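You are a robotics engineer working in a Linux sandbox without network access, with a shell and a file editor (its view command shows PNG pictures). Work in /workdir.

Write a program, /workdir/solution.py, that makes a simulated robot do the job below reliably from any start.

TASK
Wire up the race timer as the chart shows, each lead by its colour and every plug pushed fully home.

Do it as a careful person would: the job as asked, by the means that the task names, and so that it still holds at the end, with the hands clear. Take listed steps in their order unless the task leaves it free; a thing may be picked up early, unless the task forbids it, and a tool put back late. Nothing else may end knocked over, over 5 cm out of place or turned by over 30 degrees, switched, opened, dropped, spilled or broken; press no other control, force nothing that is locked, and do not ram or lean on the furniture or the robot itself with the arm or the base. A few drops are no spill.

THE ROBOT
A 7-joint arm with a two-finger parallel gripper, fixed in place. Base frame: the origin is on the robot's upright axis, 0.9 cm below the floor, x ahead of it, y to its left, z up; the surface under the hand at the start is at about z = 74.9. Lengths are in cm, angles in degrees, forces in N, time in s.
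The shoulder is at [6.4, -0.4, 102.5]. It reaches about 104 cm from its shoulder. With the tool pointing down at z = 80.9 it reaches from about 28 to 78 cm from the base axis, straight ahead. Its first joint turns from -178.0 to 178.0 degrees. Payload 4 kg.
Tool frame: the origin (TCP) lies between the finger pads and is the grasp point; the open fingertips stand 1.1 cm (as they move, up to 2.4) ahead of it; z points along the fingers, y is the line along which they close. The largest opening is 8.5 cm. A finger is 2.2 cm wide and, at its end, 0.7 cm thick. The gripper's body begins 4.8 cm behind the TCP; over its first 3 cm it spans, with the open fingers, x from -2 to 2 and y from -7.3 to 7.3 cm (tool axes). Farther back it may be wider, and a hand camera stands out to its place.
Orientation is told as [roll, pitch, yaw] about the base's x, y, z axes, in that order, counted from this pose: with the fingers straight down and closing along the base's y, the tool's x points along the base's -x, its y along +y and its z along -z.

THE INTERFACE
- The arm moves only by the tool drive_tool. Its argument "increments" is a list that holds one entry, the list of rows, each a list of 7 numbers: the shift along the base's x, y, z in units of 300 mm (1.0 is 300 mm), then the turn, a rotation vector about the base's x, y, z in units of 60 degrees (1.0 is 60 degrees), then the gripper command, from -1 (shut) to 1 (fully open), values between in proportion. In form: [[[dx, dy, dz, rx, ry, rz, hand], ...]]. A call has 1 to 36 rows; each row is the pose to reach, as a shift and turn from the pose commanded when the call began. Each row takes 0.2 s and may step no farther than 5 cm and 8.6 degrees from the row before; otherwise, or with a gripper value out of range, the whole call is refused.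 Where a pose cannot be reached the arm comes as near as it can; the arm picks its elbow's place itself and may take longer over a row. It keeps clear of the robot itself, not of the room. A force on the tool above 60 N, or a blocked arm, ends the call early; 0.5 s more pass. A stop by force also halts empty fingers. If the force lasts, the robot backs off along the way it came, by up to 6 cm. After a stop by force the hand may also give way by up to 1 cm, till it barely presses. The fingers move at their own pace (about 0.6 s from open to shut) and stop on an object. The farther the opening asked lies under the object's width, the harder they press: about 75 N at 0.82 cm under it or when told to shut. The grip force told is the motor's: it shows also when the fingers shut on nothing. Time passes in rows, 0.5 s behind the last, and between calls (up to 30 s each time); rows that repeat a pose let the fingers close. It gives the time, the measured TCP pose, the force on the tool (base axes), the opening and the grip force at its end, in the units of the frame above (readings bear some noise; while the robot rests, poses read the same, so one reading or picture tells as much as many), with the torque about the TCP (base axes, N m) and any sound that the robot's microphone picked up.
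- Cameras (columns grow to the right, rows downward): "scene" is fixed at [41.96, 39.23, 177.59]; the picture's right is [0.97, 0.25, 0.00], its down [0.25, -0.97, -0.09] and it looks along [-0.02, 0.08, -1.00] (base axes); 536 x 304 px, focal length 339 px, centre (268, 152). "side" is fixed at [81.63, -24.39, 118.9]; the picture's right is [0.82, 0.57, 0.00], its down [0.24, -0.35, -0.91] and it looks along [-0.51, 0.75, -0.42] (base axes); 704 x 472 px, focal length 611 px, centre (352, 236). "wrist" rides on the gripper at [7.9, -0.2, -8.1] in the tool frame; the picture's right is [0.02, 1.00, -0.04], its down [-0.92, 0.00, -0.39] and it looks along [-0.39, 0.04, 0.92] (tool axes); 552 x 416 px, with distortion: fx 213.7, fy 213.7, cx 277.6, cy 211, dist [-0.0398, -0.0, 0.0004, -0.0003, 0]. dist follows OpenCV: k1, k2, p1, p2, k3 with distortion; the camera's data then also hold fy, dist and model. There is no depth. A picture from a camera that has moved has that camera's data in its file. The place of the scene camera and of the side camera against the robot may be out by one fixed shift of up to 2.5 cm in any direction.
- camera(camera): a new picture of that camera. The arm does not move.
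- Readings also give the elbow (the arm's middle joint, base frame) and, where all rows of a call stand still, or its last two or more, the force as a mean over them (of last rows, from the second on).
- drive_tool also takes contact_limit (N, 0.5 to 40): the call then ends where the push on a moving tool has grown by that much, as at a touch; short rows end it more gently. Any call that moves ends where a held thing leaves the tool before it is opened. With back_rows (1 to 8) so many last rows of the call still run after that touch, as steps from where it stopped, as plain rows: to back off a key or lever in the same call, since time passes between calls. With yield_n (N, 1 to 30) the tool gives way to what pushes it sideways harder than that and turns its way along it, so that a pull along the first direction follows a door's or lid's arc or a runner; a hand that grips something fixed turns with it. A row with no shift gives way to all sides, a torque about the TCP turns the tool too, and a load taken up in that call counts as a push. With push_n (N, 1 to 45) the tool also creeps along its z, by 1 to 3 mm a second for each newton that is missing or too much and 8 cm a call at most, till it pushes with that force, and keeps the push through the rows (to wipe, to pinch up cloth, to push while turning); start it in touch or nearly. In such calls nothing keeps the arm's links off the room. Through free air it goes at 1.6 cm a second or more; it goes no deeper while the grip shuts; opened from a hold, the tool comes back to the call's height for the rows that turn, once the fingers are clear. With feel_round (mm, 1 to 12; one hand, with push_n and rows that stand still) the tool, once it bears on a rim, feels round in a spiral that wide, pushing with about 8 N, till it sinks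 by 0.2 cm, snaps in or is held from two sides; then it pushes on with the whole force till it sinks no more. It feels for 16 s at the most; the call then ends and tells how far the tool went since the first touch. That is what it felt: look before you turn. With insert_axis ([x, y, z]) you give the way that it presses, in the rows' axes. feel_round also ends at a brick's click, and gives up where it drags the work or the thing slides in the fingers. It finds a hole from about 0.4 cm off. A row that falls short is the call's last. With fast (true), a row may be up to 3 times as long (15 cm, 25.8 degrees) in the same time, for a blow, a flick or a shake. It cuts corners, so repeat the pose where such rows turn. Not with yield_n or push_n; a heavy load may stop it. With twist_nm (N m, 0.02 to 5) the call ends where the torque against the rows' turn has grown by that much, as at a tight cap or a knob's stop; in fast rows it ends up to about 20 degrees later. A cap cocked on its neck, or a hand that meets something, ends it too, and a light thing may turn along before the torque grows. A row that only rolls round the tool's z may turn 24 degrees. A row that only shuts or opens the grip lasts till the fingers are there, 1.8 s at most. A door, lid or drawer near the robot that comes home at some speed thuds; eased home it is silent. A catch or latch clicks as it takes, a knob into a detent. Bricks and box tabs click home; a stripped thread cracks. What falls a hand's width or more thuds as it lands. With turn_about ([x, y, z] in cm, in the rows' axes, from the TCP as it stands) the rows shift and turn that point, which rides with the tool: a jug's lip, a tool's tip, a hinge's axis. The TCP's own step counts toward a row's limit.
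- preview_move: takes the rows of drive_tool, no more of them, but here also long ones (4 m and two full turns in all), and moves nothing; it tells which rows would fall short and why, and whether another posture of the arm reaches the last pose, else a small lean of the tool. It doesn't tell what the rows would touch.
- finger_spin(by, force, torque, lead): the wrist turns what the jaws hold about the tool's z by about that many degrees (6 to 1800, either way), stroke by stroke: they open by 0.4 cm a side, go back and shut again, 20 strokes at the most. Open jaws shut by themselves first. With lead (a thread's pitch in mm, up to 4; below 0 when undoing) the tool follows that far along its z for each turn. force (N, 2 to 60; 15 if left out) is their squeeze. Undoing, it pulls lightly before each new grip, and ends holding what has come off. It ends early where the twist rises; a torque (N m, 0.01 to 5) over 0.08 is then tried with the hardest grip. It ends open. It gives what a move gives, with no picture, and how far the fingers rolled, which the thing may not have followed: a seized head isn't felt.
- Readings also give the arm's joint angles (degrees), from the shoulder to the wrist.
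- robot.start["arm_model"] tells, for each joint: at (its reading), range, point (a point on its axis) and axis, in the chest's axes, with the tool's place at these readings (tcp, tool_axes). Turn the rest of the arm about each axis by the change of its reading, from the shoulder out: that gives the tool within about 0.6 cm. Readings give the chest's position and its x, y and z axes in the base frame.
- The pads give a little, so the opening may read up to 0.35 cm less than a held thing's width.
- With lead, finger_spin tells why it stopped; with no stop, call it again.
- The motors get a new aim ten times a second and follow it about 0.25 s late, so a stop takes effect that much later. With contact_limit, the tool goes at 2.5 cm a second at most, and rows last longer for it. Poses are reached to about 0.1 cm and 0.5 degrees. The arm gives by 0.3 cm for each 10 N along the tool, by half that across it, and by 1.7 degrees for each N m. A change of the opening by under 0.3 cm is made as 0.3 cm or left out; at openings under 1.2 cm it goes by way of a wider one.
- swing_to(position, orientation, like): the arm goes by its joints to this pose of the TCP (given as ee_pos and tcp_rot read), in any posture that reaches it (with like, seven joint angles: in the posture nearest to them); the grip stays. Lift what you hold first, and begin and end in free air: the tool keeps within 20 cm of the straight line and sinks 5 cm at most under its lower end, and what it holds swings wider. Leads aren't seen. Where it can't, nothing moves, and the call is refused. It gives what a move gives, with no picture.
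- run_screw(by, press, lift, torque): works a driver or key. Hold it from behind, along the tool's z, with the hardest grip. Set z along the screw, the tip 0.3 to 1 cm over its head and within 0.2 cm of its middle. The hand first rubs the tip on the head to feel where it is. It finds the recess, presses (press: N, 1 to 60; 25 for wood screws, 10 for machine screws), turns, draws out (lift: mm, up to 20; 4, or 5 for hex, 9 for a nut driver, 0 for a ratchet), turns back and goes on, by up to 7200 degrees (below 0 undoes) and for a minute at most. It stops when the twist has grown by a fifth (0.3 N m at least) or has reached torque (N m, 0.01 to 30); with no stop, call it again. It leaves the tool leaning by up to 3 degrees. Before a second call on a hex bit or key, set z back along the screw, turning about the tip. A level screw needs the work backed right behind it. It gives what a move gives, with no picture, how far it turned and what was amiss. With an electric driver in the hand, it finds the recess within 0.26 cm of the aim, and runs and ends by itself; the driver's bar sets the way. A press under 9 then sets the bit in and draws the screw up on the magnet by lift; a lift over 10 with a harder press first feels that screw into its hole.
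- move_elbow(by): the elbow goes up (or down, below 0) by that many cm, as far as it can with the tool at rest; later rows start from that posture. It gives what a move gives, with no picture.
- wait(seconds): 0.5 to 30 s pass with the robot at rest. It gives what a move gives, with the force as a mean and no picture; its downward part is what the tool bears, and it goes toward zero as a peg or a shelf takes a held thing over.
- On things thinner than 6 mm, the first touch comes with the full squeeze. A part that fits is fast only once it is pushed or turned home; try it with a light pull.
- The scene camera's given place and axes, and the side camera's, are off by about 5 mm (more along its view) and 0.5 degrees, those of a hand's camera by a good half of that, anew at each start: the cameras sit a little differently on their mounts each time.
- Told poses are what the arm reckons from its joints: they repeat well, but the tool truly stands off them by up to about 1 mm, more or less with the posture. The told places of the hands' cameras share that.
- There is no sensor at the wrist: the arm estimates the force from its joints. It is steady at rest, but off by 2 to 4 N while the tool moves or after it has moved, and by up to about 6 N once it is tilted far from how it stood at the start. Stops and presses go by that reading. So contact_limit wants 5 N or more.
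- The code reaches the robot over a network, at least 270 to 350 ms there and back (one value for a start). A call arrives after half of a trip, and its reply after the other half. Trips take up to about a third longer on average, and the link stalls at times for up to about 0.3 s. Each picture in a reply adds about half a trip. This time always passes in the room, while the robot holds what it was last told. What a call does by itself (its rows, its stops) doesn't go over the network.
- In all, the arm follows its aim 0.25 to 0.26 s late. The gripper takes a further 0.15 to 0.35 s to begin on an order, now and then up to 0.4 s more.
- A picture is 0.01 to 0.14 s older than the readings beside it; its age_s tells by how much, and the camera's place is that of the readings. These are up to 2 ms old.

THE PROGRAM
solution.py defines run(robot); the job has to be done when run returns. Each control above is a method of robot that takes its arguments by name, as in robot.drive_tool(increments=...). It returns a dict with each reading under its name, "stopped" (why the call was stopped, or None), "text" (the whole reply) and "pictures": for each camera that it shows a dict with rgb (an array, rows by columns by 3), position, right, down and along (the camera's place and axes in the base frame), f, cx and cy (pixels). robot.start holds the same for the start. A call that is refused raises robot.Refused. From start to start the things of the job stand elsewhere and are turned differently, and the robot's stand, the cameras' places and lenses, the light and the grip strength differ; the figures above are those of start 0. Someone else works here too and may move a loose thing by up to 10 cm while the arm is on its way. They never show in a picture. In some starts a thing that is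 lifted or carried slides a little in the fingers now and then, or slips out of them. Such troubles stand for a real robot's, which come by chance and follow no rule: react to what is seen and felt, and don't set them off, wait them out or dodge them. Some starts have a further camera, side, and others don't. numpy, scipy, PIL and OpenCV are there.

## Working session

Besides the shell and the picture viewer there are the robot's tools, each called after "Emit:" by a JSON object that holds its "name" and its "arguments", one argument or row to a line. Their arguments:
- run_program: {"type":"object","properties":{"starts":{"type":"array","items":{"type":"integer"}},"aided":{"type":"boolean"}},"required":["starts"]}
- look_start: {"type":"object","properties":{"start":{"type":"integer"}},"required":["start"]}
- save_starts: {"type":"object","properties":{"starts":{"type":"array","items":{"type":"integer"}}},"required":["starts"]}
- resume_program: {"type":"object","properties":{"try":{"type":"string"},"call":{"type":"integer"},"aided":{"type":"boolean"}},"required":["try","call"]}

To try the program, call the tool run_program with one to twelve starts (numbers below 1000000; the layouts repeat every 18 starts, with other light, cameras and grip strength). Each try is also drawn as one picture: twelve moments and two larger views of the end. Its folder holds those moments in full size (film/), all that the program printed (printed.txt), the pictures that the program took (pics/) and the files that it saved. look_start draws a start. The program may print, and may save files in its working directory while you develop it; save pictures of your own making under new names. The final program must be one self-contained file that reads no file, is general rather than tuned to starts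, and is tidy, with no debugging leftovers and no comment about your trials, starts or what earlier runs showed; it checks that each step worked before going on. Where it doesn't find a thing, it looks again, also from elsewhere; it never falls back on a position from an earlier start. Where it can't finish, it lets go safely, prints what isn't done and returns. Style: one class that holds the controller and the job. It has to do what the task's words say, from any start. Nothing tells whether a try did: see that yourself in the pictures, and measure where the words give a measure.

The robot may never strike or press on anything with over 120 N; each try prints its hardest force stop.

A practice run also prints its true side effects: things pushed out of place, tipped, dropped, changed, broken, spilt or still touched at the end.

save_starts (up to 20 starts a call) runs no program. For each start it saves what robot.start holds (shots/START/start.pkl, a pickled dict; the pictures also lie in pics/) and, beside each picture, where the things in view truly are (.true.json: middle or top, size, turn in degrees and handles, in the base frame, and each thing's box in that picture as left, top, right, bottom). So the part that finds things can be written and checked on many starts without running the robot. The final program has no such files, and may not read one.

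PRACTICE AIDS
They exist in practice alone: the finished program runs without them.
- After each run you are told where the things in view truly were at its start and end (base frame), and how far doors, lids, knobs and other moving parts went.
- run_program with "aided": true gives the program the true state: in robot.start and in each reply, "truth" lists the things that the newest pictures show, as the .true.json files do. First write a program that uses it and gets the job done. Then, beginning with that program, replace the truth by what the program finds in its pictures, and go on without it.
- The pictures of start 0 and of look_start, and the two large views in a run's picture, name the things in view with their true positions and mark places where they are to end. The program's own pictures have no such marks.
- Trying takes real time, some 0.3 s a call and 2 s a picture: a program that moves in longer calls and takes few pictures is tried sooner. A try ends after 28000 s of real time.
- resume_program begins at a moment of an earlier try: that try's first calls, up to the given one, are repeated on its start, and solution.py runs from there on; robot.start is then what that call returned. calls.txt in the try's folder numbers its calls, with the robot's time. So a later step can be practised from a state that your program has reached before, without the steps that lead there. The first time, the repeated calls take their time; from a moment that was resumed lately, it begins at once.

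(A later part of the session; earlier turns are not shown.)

Emit:
{"name": "run_program", "arguments": {
  "starts": [3006,3007,3008,3009,3010,3011,3012,3013,3014,3015,3016,3017]
}}

```text
start 3006: the program ran to its end; ended at 1210 s after 534 calls; force stops 0; side effects: none; picture: runs/038_start3006/film.png
truly, at the start (base frame, cm): yellow timer lead middle [41.4, 62.5, 75.4]; yellow plug middle [33.5, 61.3, 75.7], turned -32.0 degrees; yellow plug middle [42.6, 54.3, 75.7], turned -38.0 degrees; green timer lead middle [33.9, 68.4, 75.2]; green plug middle [17.8, 66.8, 75.7], turned -24.0 degrees; green plug middle [38.0, 55.4, 75.7], turned -66.0 degrees; red timer lead middle [63.4, 40.7, 75.4]; red plug middle [68.1, 24.0, 75.7], turned -40.0 degrees; red plug middle [46.2, 45.3, 75.7], turned -47.0 degrees; blue timer lead middle [58.7, 39.4, 75.3]; blue plug middle [62.9, 35.3, 75.7], turned -8.0 degrees; blue plug middle [55.3, 30.9, 75.7], turned 1.0 degrees
truly, at the end (base frame, cm): yellow timer lead middle [19.5, 55.4, 86.6]; yellow plug middle [15.6, 57.8, 80.7], turned 138.0 degrees; yellow plug middle [22.8, 51.3, 80.6], turned -73.0 degrees; green timer lead middle [17.7, 57.3, 89.7]; green plug middle [8.4, 64.7, 79.6], turned -2.0 degrees; green plug middle [26.8, 47.6, 79.6], turned 8.0 degrees; red timer lead middle [51.7, 24.1, 89.5]; red plug middle [60.4, 16.4, 79.6], turned -52.0 degrees; red plug middle [42.0, 33.4, 79.6], turned -83.0 degrees; blue timer lead middle [49.5, 26.6, 86.9]; blue plug middle [53.1, 23.2, 80.4], turned 17.0 degrees; blue plug middle [46.0, 29.7, 80.4], turned 12.0 degrees

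start 3007: the program ran to its end; ended at 1056 s after 472 calls; force stops 0; side effects: none; picture: runs/038_start3007/film.png
truly, at the start (base frame, cm): yellow timer lead middle [24.2, 62.0, 74.3]; yellow plug middle [16.9, 58.1, 74.7], turned -19.0 degrees; yellow plug middle [27.0, 55.1, 74.7], turned -31.0 degrees; green timer lead middle [28.0, 65.3, 74.3]; green plug middle [13.6, 70.7, 74.7], turned -53.0 degrees; green plug middle [34.6, 49.8, 74.7], turned -46.0 degrees; red timer lead middle [61.5, 41.2, 74.3]; red plug middle [62.1, 23.4, 74.7], turned -42.0 degrees; red plug middle [44.9, 46.1, 74.7], turned -57.0 degrees; blue timer lead middle [62.9, 39.5, 74.3]; blue plug middle [57.8, 32.7, 74.7], turned -80.0 degrees; blue plug middle [56.4, 43.7, 74.7], turned -73.0 degrees
truly, at the end (base frame, cm): yellow timer lead middle [14.0, 50.4, 85.6]; yellow plug middle [10.2, 53.4, 79.6], turned 12.0 degrees; yellow plug middle [18.1, 47.1, 79.5], turned 30.0 degrees; green timer lead middle [11.8, 53.6, 83.5]; green plug middle [2.4, 59.6, 78.6], turned -17.0 degrees; green plug middle [22.2, 43.7, 78.6], turned 16.0 degrees; red timer lead middle [46.8, 21.7, 88.4]; red plug middle [57.7, 15.1, 78.6], turned -43.0 degrees; red plug middle [38.0, 31.0, 78.6], turned -87.0 degrees; blue timer lead middle [46.5, 25.7, 85.0]; blue plug middle [50.0, 21.4, 79.3], turned -88.0 degrees; blue plug middle [42.1, 27.7, 79.3], turned 91.0 degrees

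start 3008: the program ran to its end; ended at 1050 s after 464 calls; force stops 0; side effects: none; picture: runs/038_start3008/film.png
truly, at the start (base frame, cm): yellow timer lead middle [40.0, 65.7, 74.6]; yellow plug middle [33.6, 65.5, 75.0], turned -21.0 degrees; yellow plug middle [38.0, 59.8, 75.0], turned -90.0 degrees; green timer lead middle [42.8, 61.1, 74.6]; green plug middle [32.3, 78.6, 75.0], turned -120.0 degrees; green plug middle [37.2, 49.4, 75.0], turned -116.0 degrees; red timer lead middle [68.3, 27.9, 74.6]; red plug middle [69.1, 11.0, 75.0], turned -68.0 degrees; red plug middle [53.3, 34.8, 75.0], turned -48.0 degrees; blue timer lead middle [59.2, 27.6, 74.6]; blue plug middle [57.4, 21.6, 75.0], turned -86.0 degrees; blue plug middle [50.7, 28.7, 75.0], turned -53.0 degrees; wiring chart middle [68.9, 48.0, 88.0], turned -53.0 degrees
truly, at the end (base frame, cm): yellow timer lead middle [25.2, 52.7, 85.6]; yellow plug middle [21.9, 57.1, 79.7], turned -103.0 degrees; yellow plug middle [27.3, 48.1, 79.7], turned -99.0 degrees; green timer lead middle [25.4, 56.3, 87.8]; green plug middle [16.7, 65.6, 78.7], turned -59.0 degrees; green plug middle [30.0, 43.7, 78.7], turned -74.0 degrees; red timer lead middle [49.1, 17.5, 83.9]; red plug middle [53.6, 5.0, 78.7], turned -48.0 degrees; red plug middle [40.3, 26.9, 78.7], turned -93.0 degrees; blue timer lead middle [46.7, 19.1, 84.9]; blue plug middle [48.4, 13.5, 79.6], turned -113.0 degrees; blue plug middle [43.0, 22.5, 79.5], turned 80.0 degrees

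start 3009: the program ran to its end; ended at 1027 s after 469 calls; force stops 0; side effects: none; picture: runs/038_start3009/film.png
truly, at the start (base frame, cm): yellow timer lead middle [33.2, 62.1, 75.1]; yellow plug middle [23.7, 63.9, 75.5], turned -83.0 degrees; yellow plug middle [32.7, 54.7, 75.5], turned -55.0 degrees; green timer lead middle [32.8, 67.0, 75.0]; green plug middle [16.8, 68.8, 75.5], turned -29.0 degrees; green plug middle [35.8, 51.1, 75.5], turned -53.0 degrees; red timer lead middle [64.1, 36.1, 75.0]; red plug middle [72.1, 19.2, 75.5], turned -29.0 degrees; red plug middle [46.8, 38.9, 75.5], turned -37.0 degrees; blue timer lead middle [60.9, 31.7, 75.1]; blue plug middle [60.9, 23.4, 75.5], turned -46.0 degrees; blue plug middle [52.4, 31.6, 75.5], turned -44.0 degrees
truly, at the end (base frame, cm): yellow timer lead middle [16.6, 50.9, 86.4]; yellow plug middle [12.9, 53.7, 80.4], turned 18.0 degrees; yellow plug middle [20.9, 47.8, 80.4], turned 45.0 degrees; green timer lead middle [15.2, 52.9, 89.7]; green plug middle [4.8, 59.7, 79.4], turned 3.0 degrees; green plug middle [25.1, 44.7, 79.4], turned 13.0 degrees; red timer lead middle [50.0, 23.4, 88.8]; red plug middle [61.9, 17.4, 79.4], turned -51.0 degrees; red plug middle [41.6, 32.5, 79.4], turned -87.0 degrees; blue timer lead middle [49.8, 26.7, 86.5]; blue plug middle [53.8, 23.4, 80.1], turned 18.0 degrees; blue plug middle [45.9, 29.2, 80.1], turned 18.0 degrees

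start 3010: the program ran to its end; ended at 1240 s after 537 calls; force stops 0; side effects: none; picture: runs/038_start3010/film.png
truly, at the start (base frame, cm): yellow timer lead middle [36.0, 71.8, 74.5]; yellow plug middle [30.5, 72.2, 74.9], turned -23.0 degrees; yellow plug middle [33.1, 64.0, 74.9], turned -62.0 degrees; green timer lead middle [32.4, 77.2, 74.4]; green plug middle [20.3, 77.5, 74.9], turned 5.0 degrees; green plug middle [41.1, 58.8, 74.9], turned 0.0 degrees; red timer lead middle [59.4, 42.1, 74.4]; red plug middle [63.1, 24.8, 74.9], turned -36.0 degrees; red plug middle [43.4, 42.9, 74.9], turned -34.0 degrees; blue timer lead middle [58.3, 39.5, 74.5]; blue plug middle [57.6, 32.0, 74.9], turned -36.0 degrees; blue plug middle [50.9, 36.4, 74.9], turned -37.0 degrees
truly, at the end (base frame, cm): yellow timer lead middle [18.7, 57.7, 85.7]; yellow plug middle [15.3, 61.2, 79.6], turned -10.0 degrees; yellow plug middle [21.9, 53.5, 79.6], turned 11.0 degrees; green timer lead middle [20.1, 61.0, 87.6]; green plug middle [8.7, 68.7, 78.7], turned -33.0 degrees; green plug middle [25.4, 49.5, 78.7], turned -68.0 degrees; red timer lead middle [44.4, 22.9, 87.1]; red plug middle [55.3, 15.1, 78.7], turned -44.0 degrees; red plug middle [38.6, 34.3, 78.7], turned -100.0 degrees; blue timer lead middle [45.9, 26.9, 85.7]; blue plug middle [48.7, 22.7, 79.4], turned -59.0 degrees; blue plug middle [42.1, 30.3, 79.4], turned 1.0 degrees

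start 3011: the program ran to its end; ended at 1041 s after 463 calls; force stops 0; side effects: none; picture: runs/038_start3011/film.png
truly, at the start (base frame, cm): yellow timer lead middle [40.7, 43.9, 74.4]; yellow plug middle [36.2, 48.5, 74.8], turned -113.0 degrees; yellow plug middle [33.9, 45.4, 74.8], turned -133.0 degrees; green timer lead middle [49.9, 54.6, 74.3]; green plug middle [36.4, 59.3, 74.8], turned -31.0 degrees; green plug middle [52.6, 37.2, 74.8], turned -10.0 degrees; red timer lead middle [65.4, 16.8, 74.4]; red plug middle [61.3, 0.5, 74.8], turned -72.0 degrees; red plug middle [52.9, 23.6, 74.8], turned -60.0 degrees; blue timer lead middle [61.6, 19.3, 74.4]; blue plug middle [62.4, 14.0, 74.8], turned -59.0 degrees; blue plug middle [52.2, 16.7, 74.8], turned -43.0 degrees
truly, at the end (base frame, cm): yellow timer lead middle [23.8, 41.5, 86.0]; yellow plug middle [21.4, 44.9, 79.8], turned 19.0 degrees; yellow plug middle [26.8, 37.0, 79.8], turned 25.0 degrees; green timer lead middle [26.3, 45.5, 85.3]; green plug middle [15.8, 53.2, 78.7], turned -54.0 degrees; green plug middle [29.9, 32.5, 78.7], turned 69.0 degrees; red timer lead middle [48.2, 6.2, 84.7]; red plug middle [55.8, -5.5, 78.7], turned -59.0 degrees; red plug middle [41.7, 15.1, 78.7], turned 20.0 degrees; blue timer lead middle [47.8, 6.4, 85.9]; blue plug middle [50.1, 2.7, 79.5], turned -128.0 degrees; blue plug middle [44.8, 10.6, 79.5], turned -157.0 degrees

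start 3012: the program ran to its end; ended at 1913 s after 784 calls; force stops 0; side effects: none; picture: runs/038_start3012/film.png
truly, at the start (base frame, cm): yellow timer lead middle [30.4, 70.2, 75.1]; yellow plug middle [22.3, 67.9, 75.5], turned -51.0 degrees; yellow plug middle [30.6, 62.6, 75.5], turned -36.0 degrees; green timer lead middle [30.4, 73.2, 75.0]; green plug middle [17.8, 68.2, 75.5], turned 11.0 degrees; green plug middle [41.6, 61.9, 75.5], turned -42.0 degrees; red timer lead middle [65.8, 47.5, 75.0]; red plug middle [76.1, 29.8, 75.5], turned -6.0 degrees; red plug middle [49.1, 48.8, 75.5], turned -31.0 degrees; blue timer lead middle [65.7, 40.5, 75.1]; blue plug middle [62.4, 34.1, 75.5], turned -71.0 degrees; blue plug middle [56.9, 42.2, 75.5], turned -82.0 degrees
truly, at the end (base frame, cm): yellow timer lead middle [18.4, 56.6, 85.8]; yellow plug middle [13.5, 57.8, 80.5], turned 9.0 degrees; yellow plug middle [21.0, 51.9, 80.5], turned -52.0 degrees; green timer lead middle [14.6, 56.2, 84.4]; green plug middle [5.6, 63.9, 79.5], turned 2.0 degrees; green plug middle [25.4, 48.6, 79.5], turned 9.0 degrees; red timer lead middle [51.2, 27.4, 90.0]; red plug middle [61.8, 20.5, 79.5], turned -43.0 degrees; red plug middle [42.0, 35.8, 79.5], turned -79.0 degrees; blue timer lead middle [50.0, 29.9, 86.7]; blue plug middle [53.9, 26.6, 80.3], turned -38.0 degrees; blue plug middle [46.3, 32.4, 80.3], turned 62.0 degrees

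start 3013: the program ran to its end; ended at 1320 s after 572 calls; force stops 0; side effects: none; picture: runs/038_start3013/film.png
truly, at the start (base frame, cm): yellow timer lead middle [56.4, 52.7, 73.7]; yellow plug middle [49.6, 51.3, 74.1], turned -21.0 degrees; yellow plug middle [57.8, 43.9, 74.1], turned -25.0 degrees; green timer lead middle [60.2, 54.7, 73.6]; green plug middle [44.1, 59.6, 74.1], turned -67.0 degrees; green plug middle [60.6, 39.3, 74.1], turned -47.0 degrees; red timer lead middle [78.6, 18.5, 73.6]; red plug middle [83.8, 3.4, 74.1], turned -65.0 degrees; red plug middle [63.9, 20.8, 74.1], turned -10.0 degrees; blue timer lead middle [76.4, 15.1, 73.7]; blue plug middle [70.0, 9.8, 74.1], turned -74.0 degrees; blue plug middle [70.4, 17.0, 74.1], turned -70.0 degrees
truly, at the end (base frame, cm): yellow timer lead middle [39.4, 44.4, 84.5]; yellow plug middle [36.1, 48.3, 78.7], turned -7.0 degrees; yellow plug middle [42.0, 39.5, 78.7], turned 8.0 degrees; green timer lead middle [38.7, 46.2, 86.7]; green plug middle [30.6, 56.6, 77.7], turned -43.0 degrees; green plug middle [44.9, 35.2, 77.7], turned -16.0 degrees; red timer lead middle [66.6, 11.3, 83.1]; red plug middle [70.0, -2.4, 77.7], turned -50.0 degrees; red plug middle [55.7, 19.0, 77.7], turned -37.0 degrees; blue timer lead middle [62.2, 11.3, 84.3]; blue plug middle [64.4, 5.9, 78.5], turned -60.0 degrees; blue plug middle [58.6, 14.7, 78.5], turned 44.0 degrees

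start 3014: the program ran to its end; ended at 1016 s after 451 calls; force stops 0; side effects: none; picture: runs/038_start3014/film.png
truly, at the start (base frame, cm): yellow timer lead middle [17.0, 62.7, 75.0]; yellow plug middle [9.2, 60.5, 75.4], turned -24.0 degrees; yellow plug middle [22.8, 54.3, 75.4], turned 14.0 degrees; green timer lead middle [25.7, 69.8, 74.9]; green plug middle [13.2, 72.0, 75.4], turned -9.0 degrees; green plug middle [35.4, 50.9, 75.4], turned 7.0 degrees; red timer lead middle [63.3, 43.0, 74.9]; red plug middle [66.6, 30.4, 75.4], turned -71.0 degrees; red plug middle [43.7, 45.2, 75.4], turned -58.0 degrees; blue timer lead middle [56.1, 34.4, 75.0]; blue plug middle [55.0, 28.1, 75.4], turned -63.0 degrees; blue plug middle [48.1, 32.1, 75.4], turned -40.0 degrees
truly, at the end (base frame, cm): yellow timer lead middle [11.7, 51.3, 86.2]; yellow plug middle [7.3, 53.5, 80.2], turned 14.0 degrees; yellow plug middle [15.3, 47.7, 80.2], turned -11.0 degrees; green timer lead middle [9.4, 51.9, 89.5]; green plug middle [-0.9, 59.3, 79.2], turned -16.0 degrees; green plug middle [19.7, 44.6, 79.2], turned 19.0 degrees; red timer lead middle [45.1, 22.5, 87.4]; red plug middle [56.9, 18.0, 79.2], turned -46.0 degrees; red plug middle [36.3, 32.7, 79.2], turned -86.0 degrees; blue timer lead middle [45.3, 27.4, 86.1]; blue plug middle [48.8, 23.8, 80.0], turned -90.0 degrees; blue plug middle [40.7, 29.6, 80.0], turned -26.0 degrees

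start 3015: the program ran to its end; ended at 1212 s after 519 calls; force stops 0; side effects: none; picture: runs/038_start3015/film.png
truly, at the start (base frame, cm): yellow timer lead middle [44.5, 55.1, 73.6]; yellow plug middle [37.0, 53.0, 74.0], turned -41.0 degrees; yellow plug middle [45.3, 46.7, 74.0], turned -19.0 degrees; green timer lead middle [44.5, 70.6, 73.5]; green plug middle [27.1, 75.6, 74.0], turned -48.0 degrees; green plug middle [53.9, 52.5, 74.0], turned 1.0 degrees; red timer lead middle [75.3, 40.7, 73.5]; red plug middle [78.6, 23.2, 74.0], turned -42.0 degrees; red plug middle [60.6, 43.2, 74.0], turned -26.0 degrees; blue timer lead middle [63.9, 35.6, 73.6]; blue plug middle [68.9, 26.6, 74.0], turned 3.0 degrees; blue plug middle [54.5, 35.2, 74.0], turned -49.0 degrees
truly, at the end (base frame, cm): yellow timer lead middle [27.8, 49.4, 84.8]; yellow plug middle [23.9, 52.3, 78.8], turned 6.0 degrees; yellow plug middle [31.1, 45.3, 78.7], turned -10.0 degrees; green timer lead middle [26.8, 50.8, 83.2]; green plug middle [16.8, 59.3, 77.8], turned -54.0 degrees; green plug middle [34.9, 41.6, 77.8], turned 0.0 degrees; red timer lead middle [58.0, 18.2, 88.0]; red plug middle [67.5, 9.6, 77.8], turned -8.0 degrees; red plug middle [49.4, 27.4, 77.8], turned -23.0 degrees; blue timer lead middle [57.5, 20.7, 84.6]; blue plug middle [60.4, 16.7, 78.5], turned -94.0 degrees; blue plug middle [53.1, 23.7, 78.5], turned -35.0 degrees

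start 3016: the program ran to its end; ended at 1082 s after 466 calls; force stops 0; side effects: none; picture: runs/038_start3016/film.png
truly, at the start (base frame, cm): yellow timer lead middle [58.0, 8.4, 73.7]; yellow plug middle [53.8, 15.6, 74.1], turned -108.0 degrees; yellow plug middle [51.5, 5.3, 74.1], turned -119.0 degrees; green timer lead middle [65.9, 14.0, 73.6]; green plug middle [50.2, 20.1, 74.1], turned -59.0 degrees; green plug middle [63.4, -1.6, 74.1], turned -68.0 degrees; red timer lead middle [62.3, -27.8, 73.6]; red plug middle [55.2, -38.4, 74.1], turned -131.0 degrees; red plug middle [56.9, -7.1, 74.1], turned -144.0 degrees; blue timer lead middle [60.5, -20.0, 73.9]; blue plug middle [55.0, -27.3, 74.1], turned -76.0 degrees; blue plug middle [54.7, -15.0, 74.1], turned -78.0 degrees; wiring chart middle [78.4, -17.2, 86.2], turned -102.0 degrees
truly, at the end (base frame, cm): yellow timer lead middle [41.1, 18.4, 84.6]; yellow plug middle [40.7, 23.4, 78.7], turned -97.0 degrees; yellow plug middle [40.2, 12.9, 78.7], turned -83.0 degrees; green timer lead middle [37.5, 20.3, 85.7]; green plug middle [41.2, 33.4, 77.8], turned -82.0 degrees; green plug middle [40.0, 7.8, 77.8], turned -17.0 degrees; red timer lead middle [38.1, -24.7, 88.2]; red plug middle [37.9, -37.5, 77.8], turned -107.0 degrees; red plug middle [39.1, -11.9, 77.8], turned 142.0 degrees; blue timer lead middle [39.0, -22.7, 84.6]; blue plug middle [38.4, -27.5, 78.5], turned -177.0 degrees; blue plug middle [38.9, -17.0, 78.5], turned -173.0 degrees

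start 3017: the program ran to its end; ended at 1274 s after 556 calls; force stops 0; side effects: none; picture: runs/038_start3017/film.png
truly, at the start (base frame, cm): yellow timer lead middle [33.6, 64.5, 73.9]; yellow plug middle [25.4, 59.1, 74.3], turned -46.0 degrees; yellow plug middle [36.1, 59.3, 74.3], turned -30.0 degrees; green timer lead middle [44.4, 64.3, 73.8]; green plug middle [28.4, 67.0, 74.3], turned -40.0 degrees; green plug middle [46.4, 47.4, 74.3], turned -53.0 degrees; red timer lead middle [59.2, 29.1, 73.9]; red plug middle [63.3, 13.7, 74.3], turned -49.0 degrees; red plug middle [43.9, 29.2, 74.3], turned -17.0 degrees; blue timer lead middle [56.7, 31.6, 73.9]; blue plug middle [50.0, 28.4, 74.3], turned -116.0 degrees; blue plug middle [52.5, 39.7, 74.3], turned -130.0 degrees
truly, at the end (base frame, cm): yellow timer lead middle [18.7, 50.7, 81.3]; yellow plug middle [16.3, 56.4, 79.1], turned -5.0 degrees; yellow plug middle [22.2, 48.1, 79.1], turned 25.0 degrees; green timer lead middle [20.9, 56.8, 86.8]; green plug middle [10.6, 64.7, 78.1], turned -39.0 degrees; green plug middle [25.1, 43.8, 78.1], turned -76.0 degrees; red timer lead middle [40.4, 15.4, 84.6]; red plug middle [51.2, 6.4, 78.1], turned -45.0 degrees; red plug middle [36.7, 27.3, 78.1], turned -130.0 degrees; blue timer lead middle [43.2, 19.5, 84.8]; blue plug middle [45.5, 14.6, 78.8], turned -120.0 degrees; blue plug middle [39.7, 23.0, 78.8], turned -45.0 degrees
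```

```bash
cd /workdir && cat > t44.py <<'E'
import numpy as np
D={3006:[[15.6,57.8,80.7],[22.8,51.3,80.6],[8.4,64.7,79.6],[26.8,47.6,79.6],[60.4,16.4,79.6],[42.0,33.4,79.6],[53.1,23.2,80.4],[46.0,29.7,80.4]],
3007:[[10.2,53.4,79.6],[18.1,47.1,79.5],[2.4,59.6,78.6],[22.2,43.7,78.6],[57.7,15.1,78.6],[38.0,31.0,78.6],[50.0,21.4,79.3],[42.1,27.7,79.3]],
3008:[[21.9,57.1,79.7],[27.3,48.1,79.7],[16.7,65.6,78.7],[30.0,43.7,78.7],[53.6,5.0,78.7],[40.3,26.9,78.7],[48.4,13.5,79.6],[43.0,22.5,79.5]],
3009:[[12.9,53.7,80.4],[20.9,47.8,80.4],[4.8,59.7,79.4],[25.1,44.7,79.4],[61.9,17.4,79.4],[41.6,32.5,79.4],[53.8,23.4,80.1],[45.9,29.2,80.1]],
3010:[[15.3,61.2,79.6],[21.9,53.5,79.6],[8.7,68.7,78.7],[25.4,49.5,78.7],[55.3,15.1,78.7],[38.6,34.3,78.7],[48.7,22.7,79.4],[42.1,30.3,79.4]],
3011:[[21.4,44.9,79.8],[26.8,37.0,79.8],[15.8,53.2,78.7],[29.9,32.5,78.7],[55.8,-5.5,78.7],[41.7,15.1,78.7],[50.1,2.7,79.5],[44.8,10.6,79.5]],
3012:[[13.5,57.8,80.5],[21.0,51.9,80.5],[5.6,63.9,79.5],[25.4,48.6,79.5],[61.8,20.5,79.5],[42.0,35.8,79.5],[53.9,26.6,80.3],[46.3,32.4,80.3]],
3013:[[36.1,48.3,78.7],[42.0,39.5,78.7],[30.6,56.6,77.7],[44.9,35.2,77.7],[70.0,-2.4,77.7],[55.7,19.0,77.7],[64.4,5.9,78.5],[58.6,14.7,78.5]],
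3014:[[7.3,53.5,80.2],[15.3,47.7,80.2],[-0.9,59.3,79.2],[19.7,44.6,79.2],[56.9,18.0,79.2],[36.3,32.7,79.2],[48.8,23.8,80.0],[40.7,29.6,80.0]],
3015:[[23.9,52.3,78.8],[31.1,45.3,78.7],[16.8,59.3,77.8],[34.9,41.6,77.8],[67.5,9.6,77.8],[49.4,27.4,77.8],[60.4,16.7,78.5],[53.1,23.7,78.5]],
3016:[[40.7,23.4,78.7],[40.2,12.9,78.7],[41.2,33.4,77.8],[40.0,7.8,77.8],[37.9,-37.5,77.8],[39.1,-11.9,77.8],[38.4,-27.5,78.5],[38.9,-17.0,78.5]],
3017:[[16.3,56.4,79.1],[22.2,48.1,79.1],[10.6,64.7,78.1],[25.1,43.8,78.1],[51.2,6.4,78.1],[36.7,27.3,78.1],[45.5,14.6,78.8],[39.7,23.0,78.8]]}
np.set_printoptions(precision=1,suppress=True,linewidth=200)
for k,P in D.items():
    P=np.array(P); m=P[:,:2].mean(0); w=P[2,:2]-P[4,:2]; w/=np.linalg.norm(w)
    print(k,'along',(P[:,:2]-m)@w,'off line %.2f'%np.abs((P[:,:2]-m)@[w[1],-w[0]]).max(),'dz',P[:,2]-P[2:6,2].min())
E
python3 t44.py; for d in runs/038_*; do echo "== $d"; cat $d/printed.txt; done
```

```text
3006 along [ 25.5  15.8  35.5  10.4 -35.5 -10.4 -25.5 -15.9] off line 0.12 dz [1.1 1.  0.  0.  0.  0.  0.8 0.8]
3007 along [ 25.5  15.4  35.5  10.1 -35.5 -10.2 -25.5 -15.4] off line 0.06 dz [1.  0.9 0.  0.  0.  0.  0.7 0.7]
3008 along [ 25.5  15.   35.5   9.9 -35.5  -9.9 -25.5 -15. ] off line 0.05 dz [1.  1.  0.  0.  0.  0.  0.9 0.8]
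3009 along [ 25.5  15.5  35.5  10.3 -35.5 -10.2 -25.4 -15.6] off line 0.05 dz [1.  1.  0.  0.  0.  0.  0.7 0.7]
3010 along [ 25.5  15.4  35.5  10.1 -35.5 -10.1 -25.5 -15.4] off line 0.05 dz [0.9 0.9 0.  0.  0.  0.  0.7 0.7]
3011 along [ 25.5  16.   35.5  10.5 -35.5 -10.5 -25.5 -16. ] off line 0.06 dz [1.1 1.1 0.  0.  0.  0.  0.8 0.8]
3012 along [ 25.5  16.   35.5  10.5 -35.5 -10.5 -25.5 -16. ] off line 0.07 dz [1.  1.  0.  0.  0.  0.  0.8 0.8]
3013 along [ 25.5  14.9  35.5   9.7 -35.5  -9.7 -25.5 -14.9] off line 0.04 dz [1.  1.  0.  0.  0.  0.  0.8 0.8]
3014 along [ 25.5  15.6  35.5  10.2 -35.5 -10.2 -25.5 -15.6] off line 0.04 dz [1.  1.  0.  0.  0.  0.  0.8 0.8]
3015 along [ 25.5  15.5  35.5  10.1 -35.5 -10.1 -25.5 -15.4] off line 0.08 dz [1.  0.9 0.  0.  0.  0.  0.7 0.7]
3016 along [ 25.5  15.   35.5   9.9 -35.5  -9.9 -25.5 -15. ] off line 0.05 dz [0.9 0.9 0.  0.  0.  0.  0.7 0.7]
3017 along [ 25.5  15.3  35.5  10.1 -35.5 -10.1 -25.5 -15.3] off line 0.07 dz [1.  1.  0.  0.  0.  0.  0.7 0.7]
== runs/038_start3006
== runs/038_start3007
== runs/038_start3008
== runs/038_start3009
== runs/038_start3010
== runs/038_start3011
== runs/038_start3012
== runs/038_start3013
== runs/038_start3014
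== runs/038_start3015
== runs/038_start3016
== runs/038_start3017
```

View /workdir/runs/038_start3012/film.png

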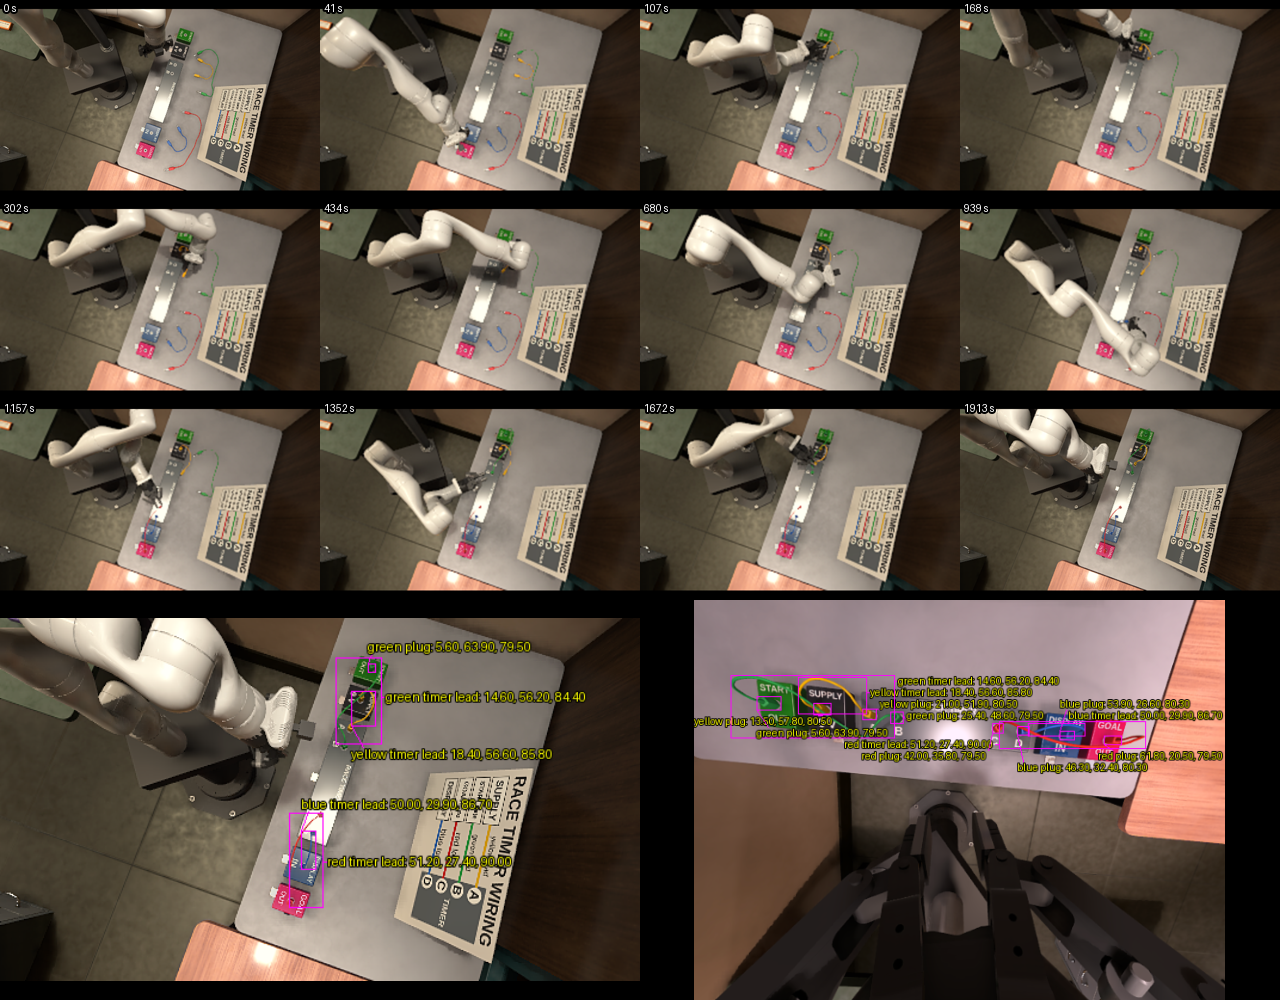

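```bash
cd /workdir && cat t32.py; ls runs/038_start3012 runs/038_start3012/pics | head -30; awk 'NR>100 && NR<420' runs/038_start3012/calls.txt | cut -c1-150 | awk 'NR%1==0' | head -60; grep -il "left the\|slid\|thud" runs/038_*/calls.txt
```

```text
import re,glob,sys,numpy as np
for d in sorted(glob.glob(sys.argv[1]),key=lambda d:int(d.split('start')[1])):
    T=open(d+'/dev.txt').read()
    A=re.findall(r'AFTER (\w+) true body bottom - ring \[\s*(\S+)\s+(\S+)\s+(\S+?)\s*\] (\S+)',T)
    R=[float(x) for x in re.findall(r'RISE \w+ (\S+)',T)]
    P=re.findall(r'PRESS 41.0 (\w+)',T)
    print(d.split('start')[1],' '.join('%s:%.2f/%s'%(a[0][:2],float(a[3]),a[4]) for a in A),'rise %.2f..%.2f'%(min(R),max(R)),'press',''.join(p[0] for p in P),'sh',T.count('SHOULDER'),'grip',re.findall(r'TAKE True (\S+)',T)[:1],'feel',T.count('feel_round'),'lay',T.count('LAYDOWN'),'pop',T.count("pop"),'conf',T.count('CONFIRM'),'snag',T.count("'contact_limit': 12"),'TF',T.count('TRAVEL failed'),'take-',T.count('TAKE False'))
runs/038_start3012:
calls.txt
film
film.png
pics
printed.txt
solution.py

runs/038_start3012/pics:
000_scene.json
000_scene.png
000_side.json
000_side.png
000_wrist.json
000_wrist.png
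004_wrist.json
004_wrist.png
008_wrist.json
008_wrist.png
012_wrist.json
012_wrist.png
016_wrist.json
016_wrist.png
020_wrist.json
020_wrist.png
022_wrist.json
022_wrist.png
026_wrist.json
026_wrist.png
030_wrist.json
101 253.8 s camera
102 263.7 s swing_to
103 264.1 s camera
104 266.5 s swing_to
105 266.8 s camera
106 286.9 s swing_to
107 288.5 s swing_to
108 291.7 s drive_tool
109 293.3 s drive_tool
110 294.9 s drive_tool
111 296.7 s swing_to
112 298.4 s swing_to
113 300.0 s swing_to
114 302.5 s drive_tool
115 304.1 s drive_tool
116 306.7 s drive_tool
117 308.4 s drive_tool
118 311.9 s swing_to
119 313.4 s swing_to
120 313.8 s camera
121 316.4 s swing_to
122 317.8 s swing_to
123 322.5 s swing_to
124 324.6 s swing_to
125 324.9 s camera
126 330.0 s swing_to
127 330.3 s camera
128 336.1 s swing_to
129 336.4 s camera
130 340.8 s swing_to
131 341.1 s camera
132 357.1 s swing_to
133 360.2 s drive_tool
134 361.6 s drive_tool
135 363.2 s drive_tool
136 364.8 s swing_to
137 366.5 s swing_to
138 368.2 s swing_to
139 370.6 s drive_tool
140 372.2 s drive_tool
141 374.8 s drive_tool
142 376.1 s drive_tool
143 383.1 s swing_to
144 384.6 s swing_to
145 384.9 s camera
146 390.2 s swing_to
147 393.1 s swing_to
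148 393.4 s camera
149 400.4 s swing_to
150 400.7 s camera
151 410.2 s swing_to
152 410.6 s camera
153 416.7 s swing_to
154 418.3 s swing_to
155 418.6 s camera
156 433.5 s swing_to
157 436.5 s drive_tool
158 438.0 s drive_tool
159 439.6 s drive_tool
160 441.3 s swing_to
```

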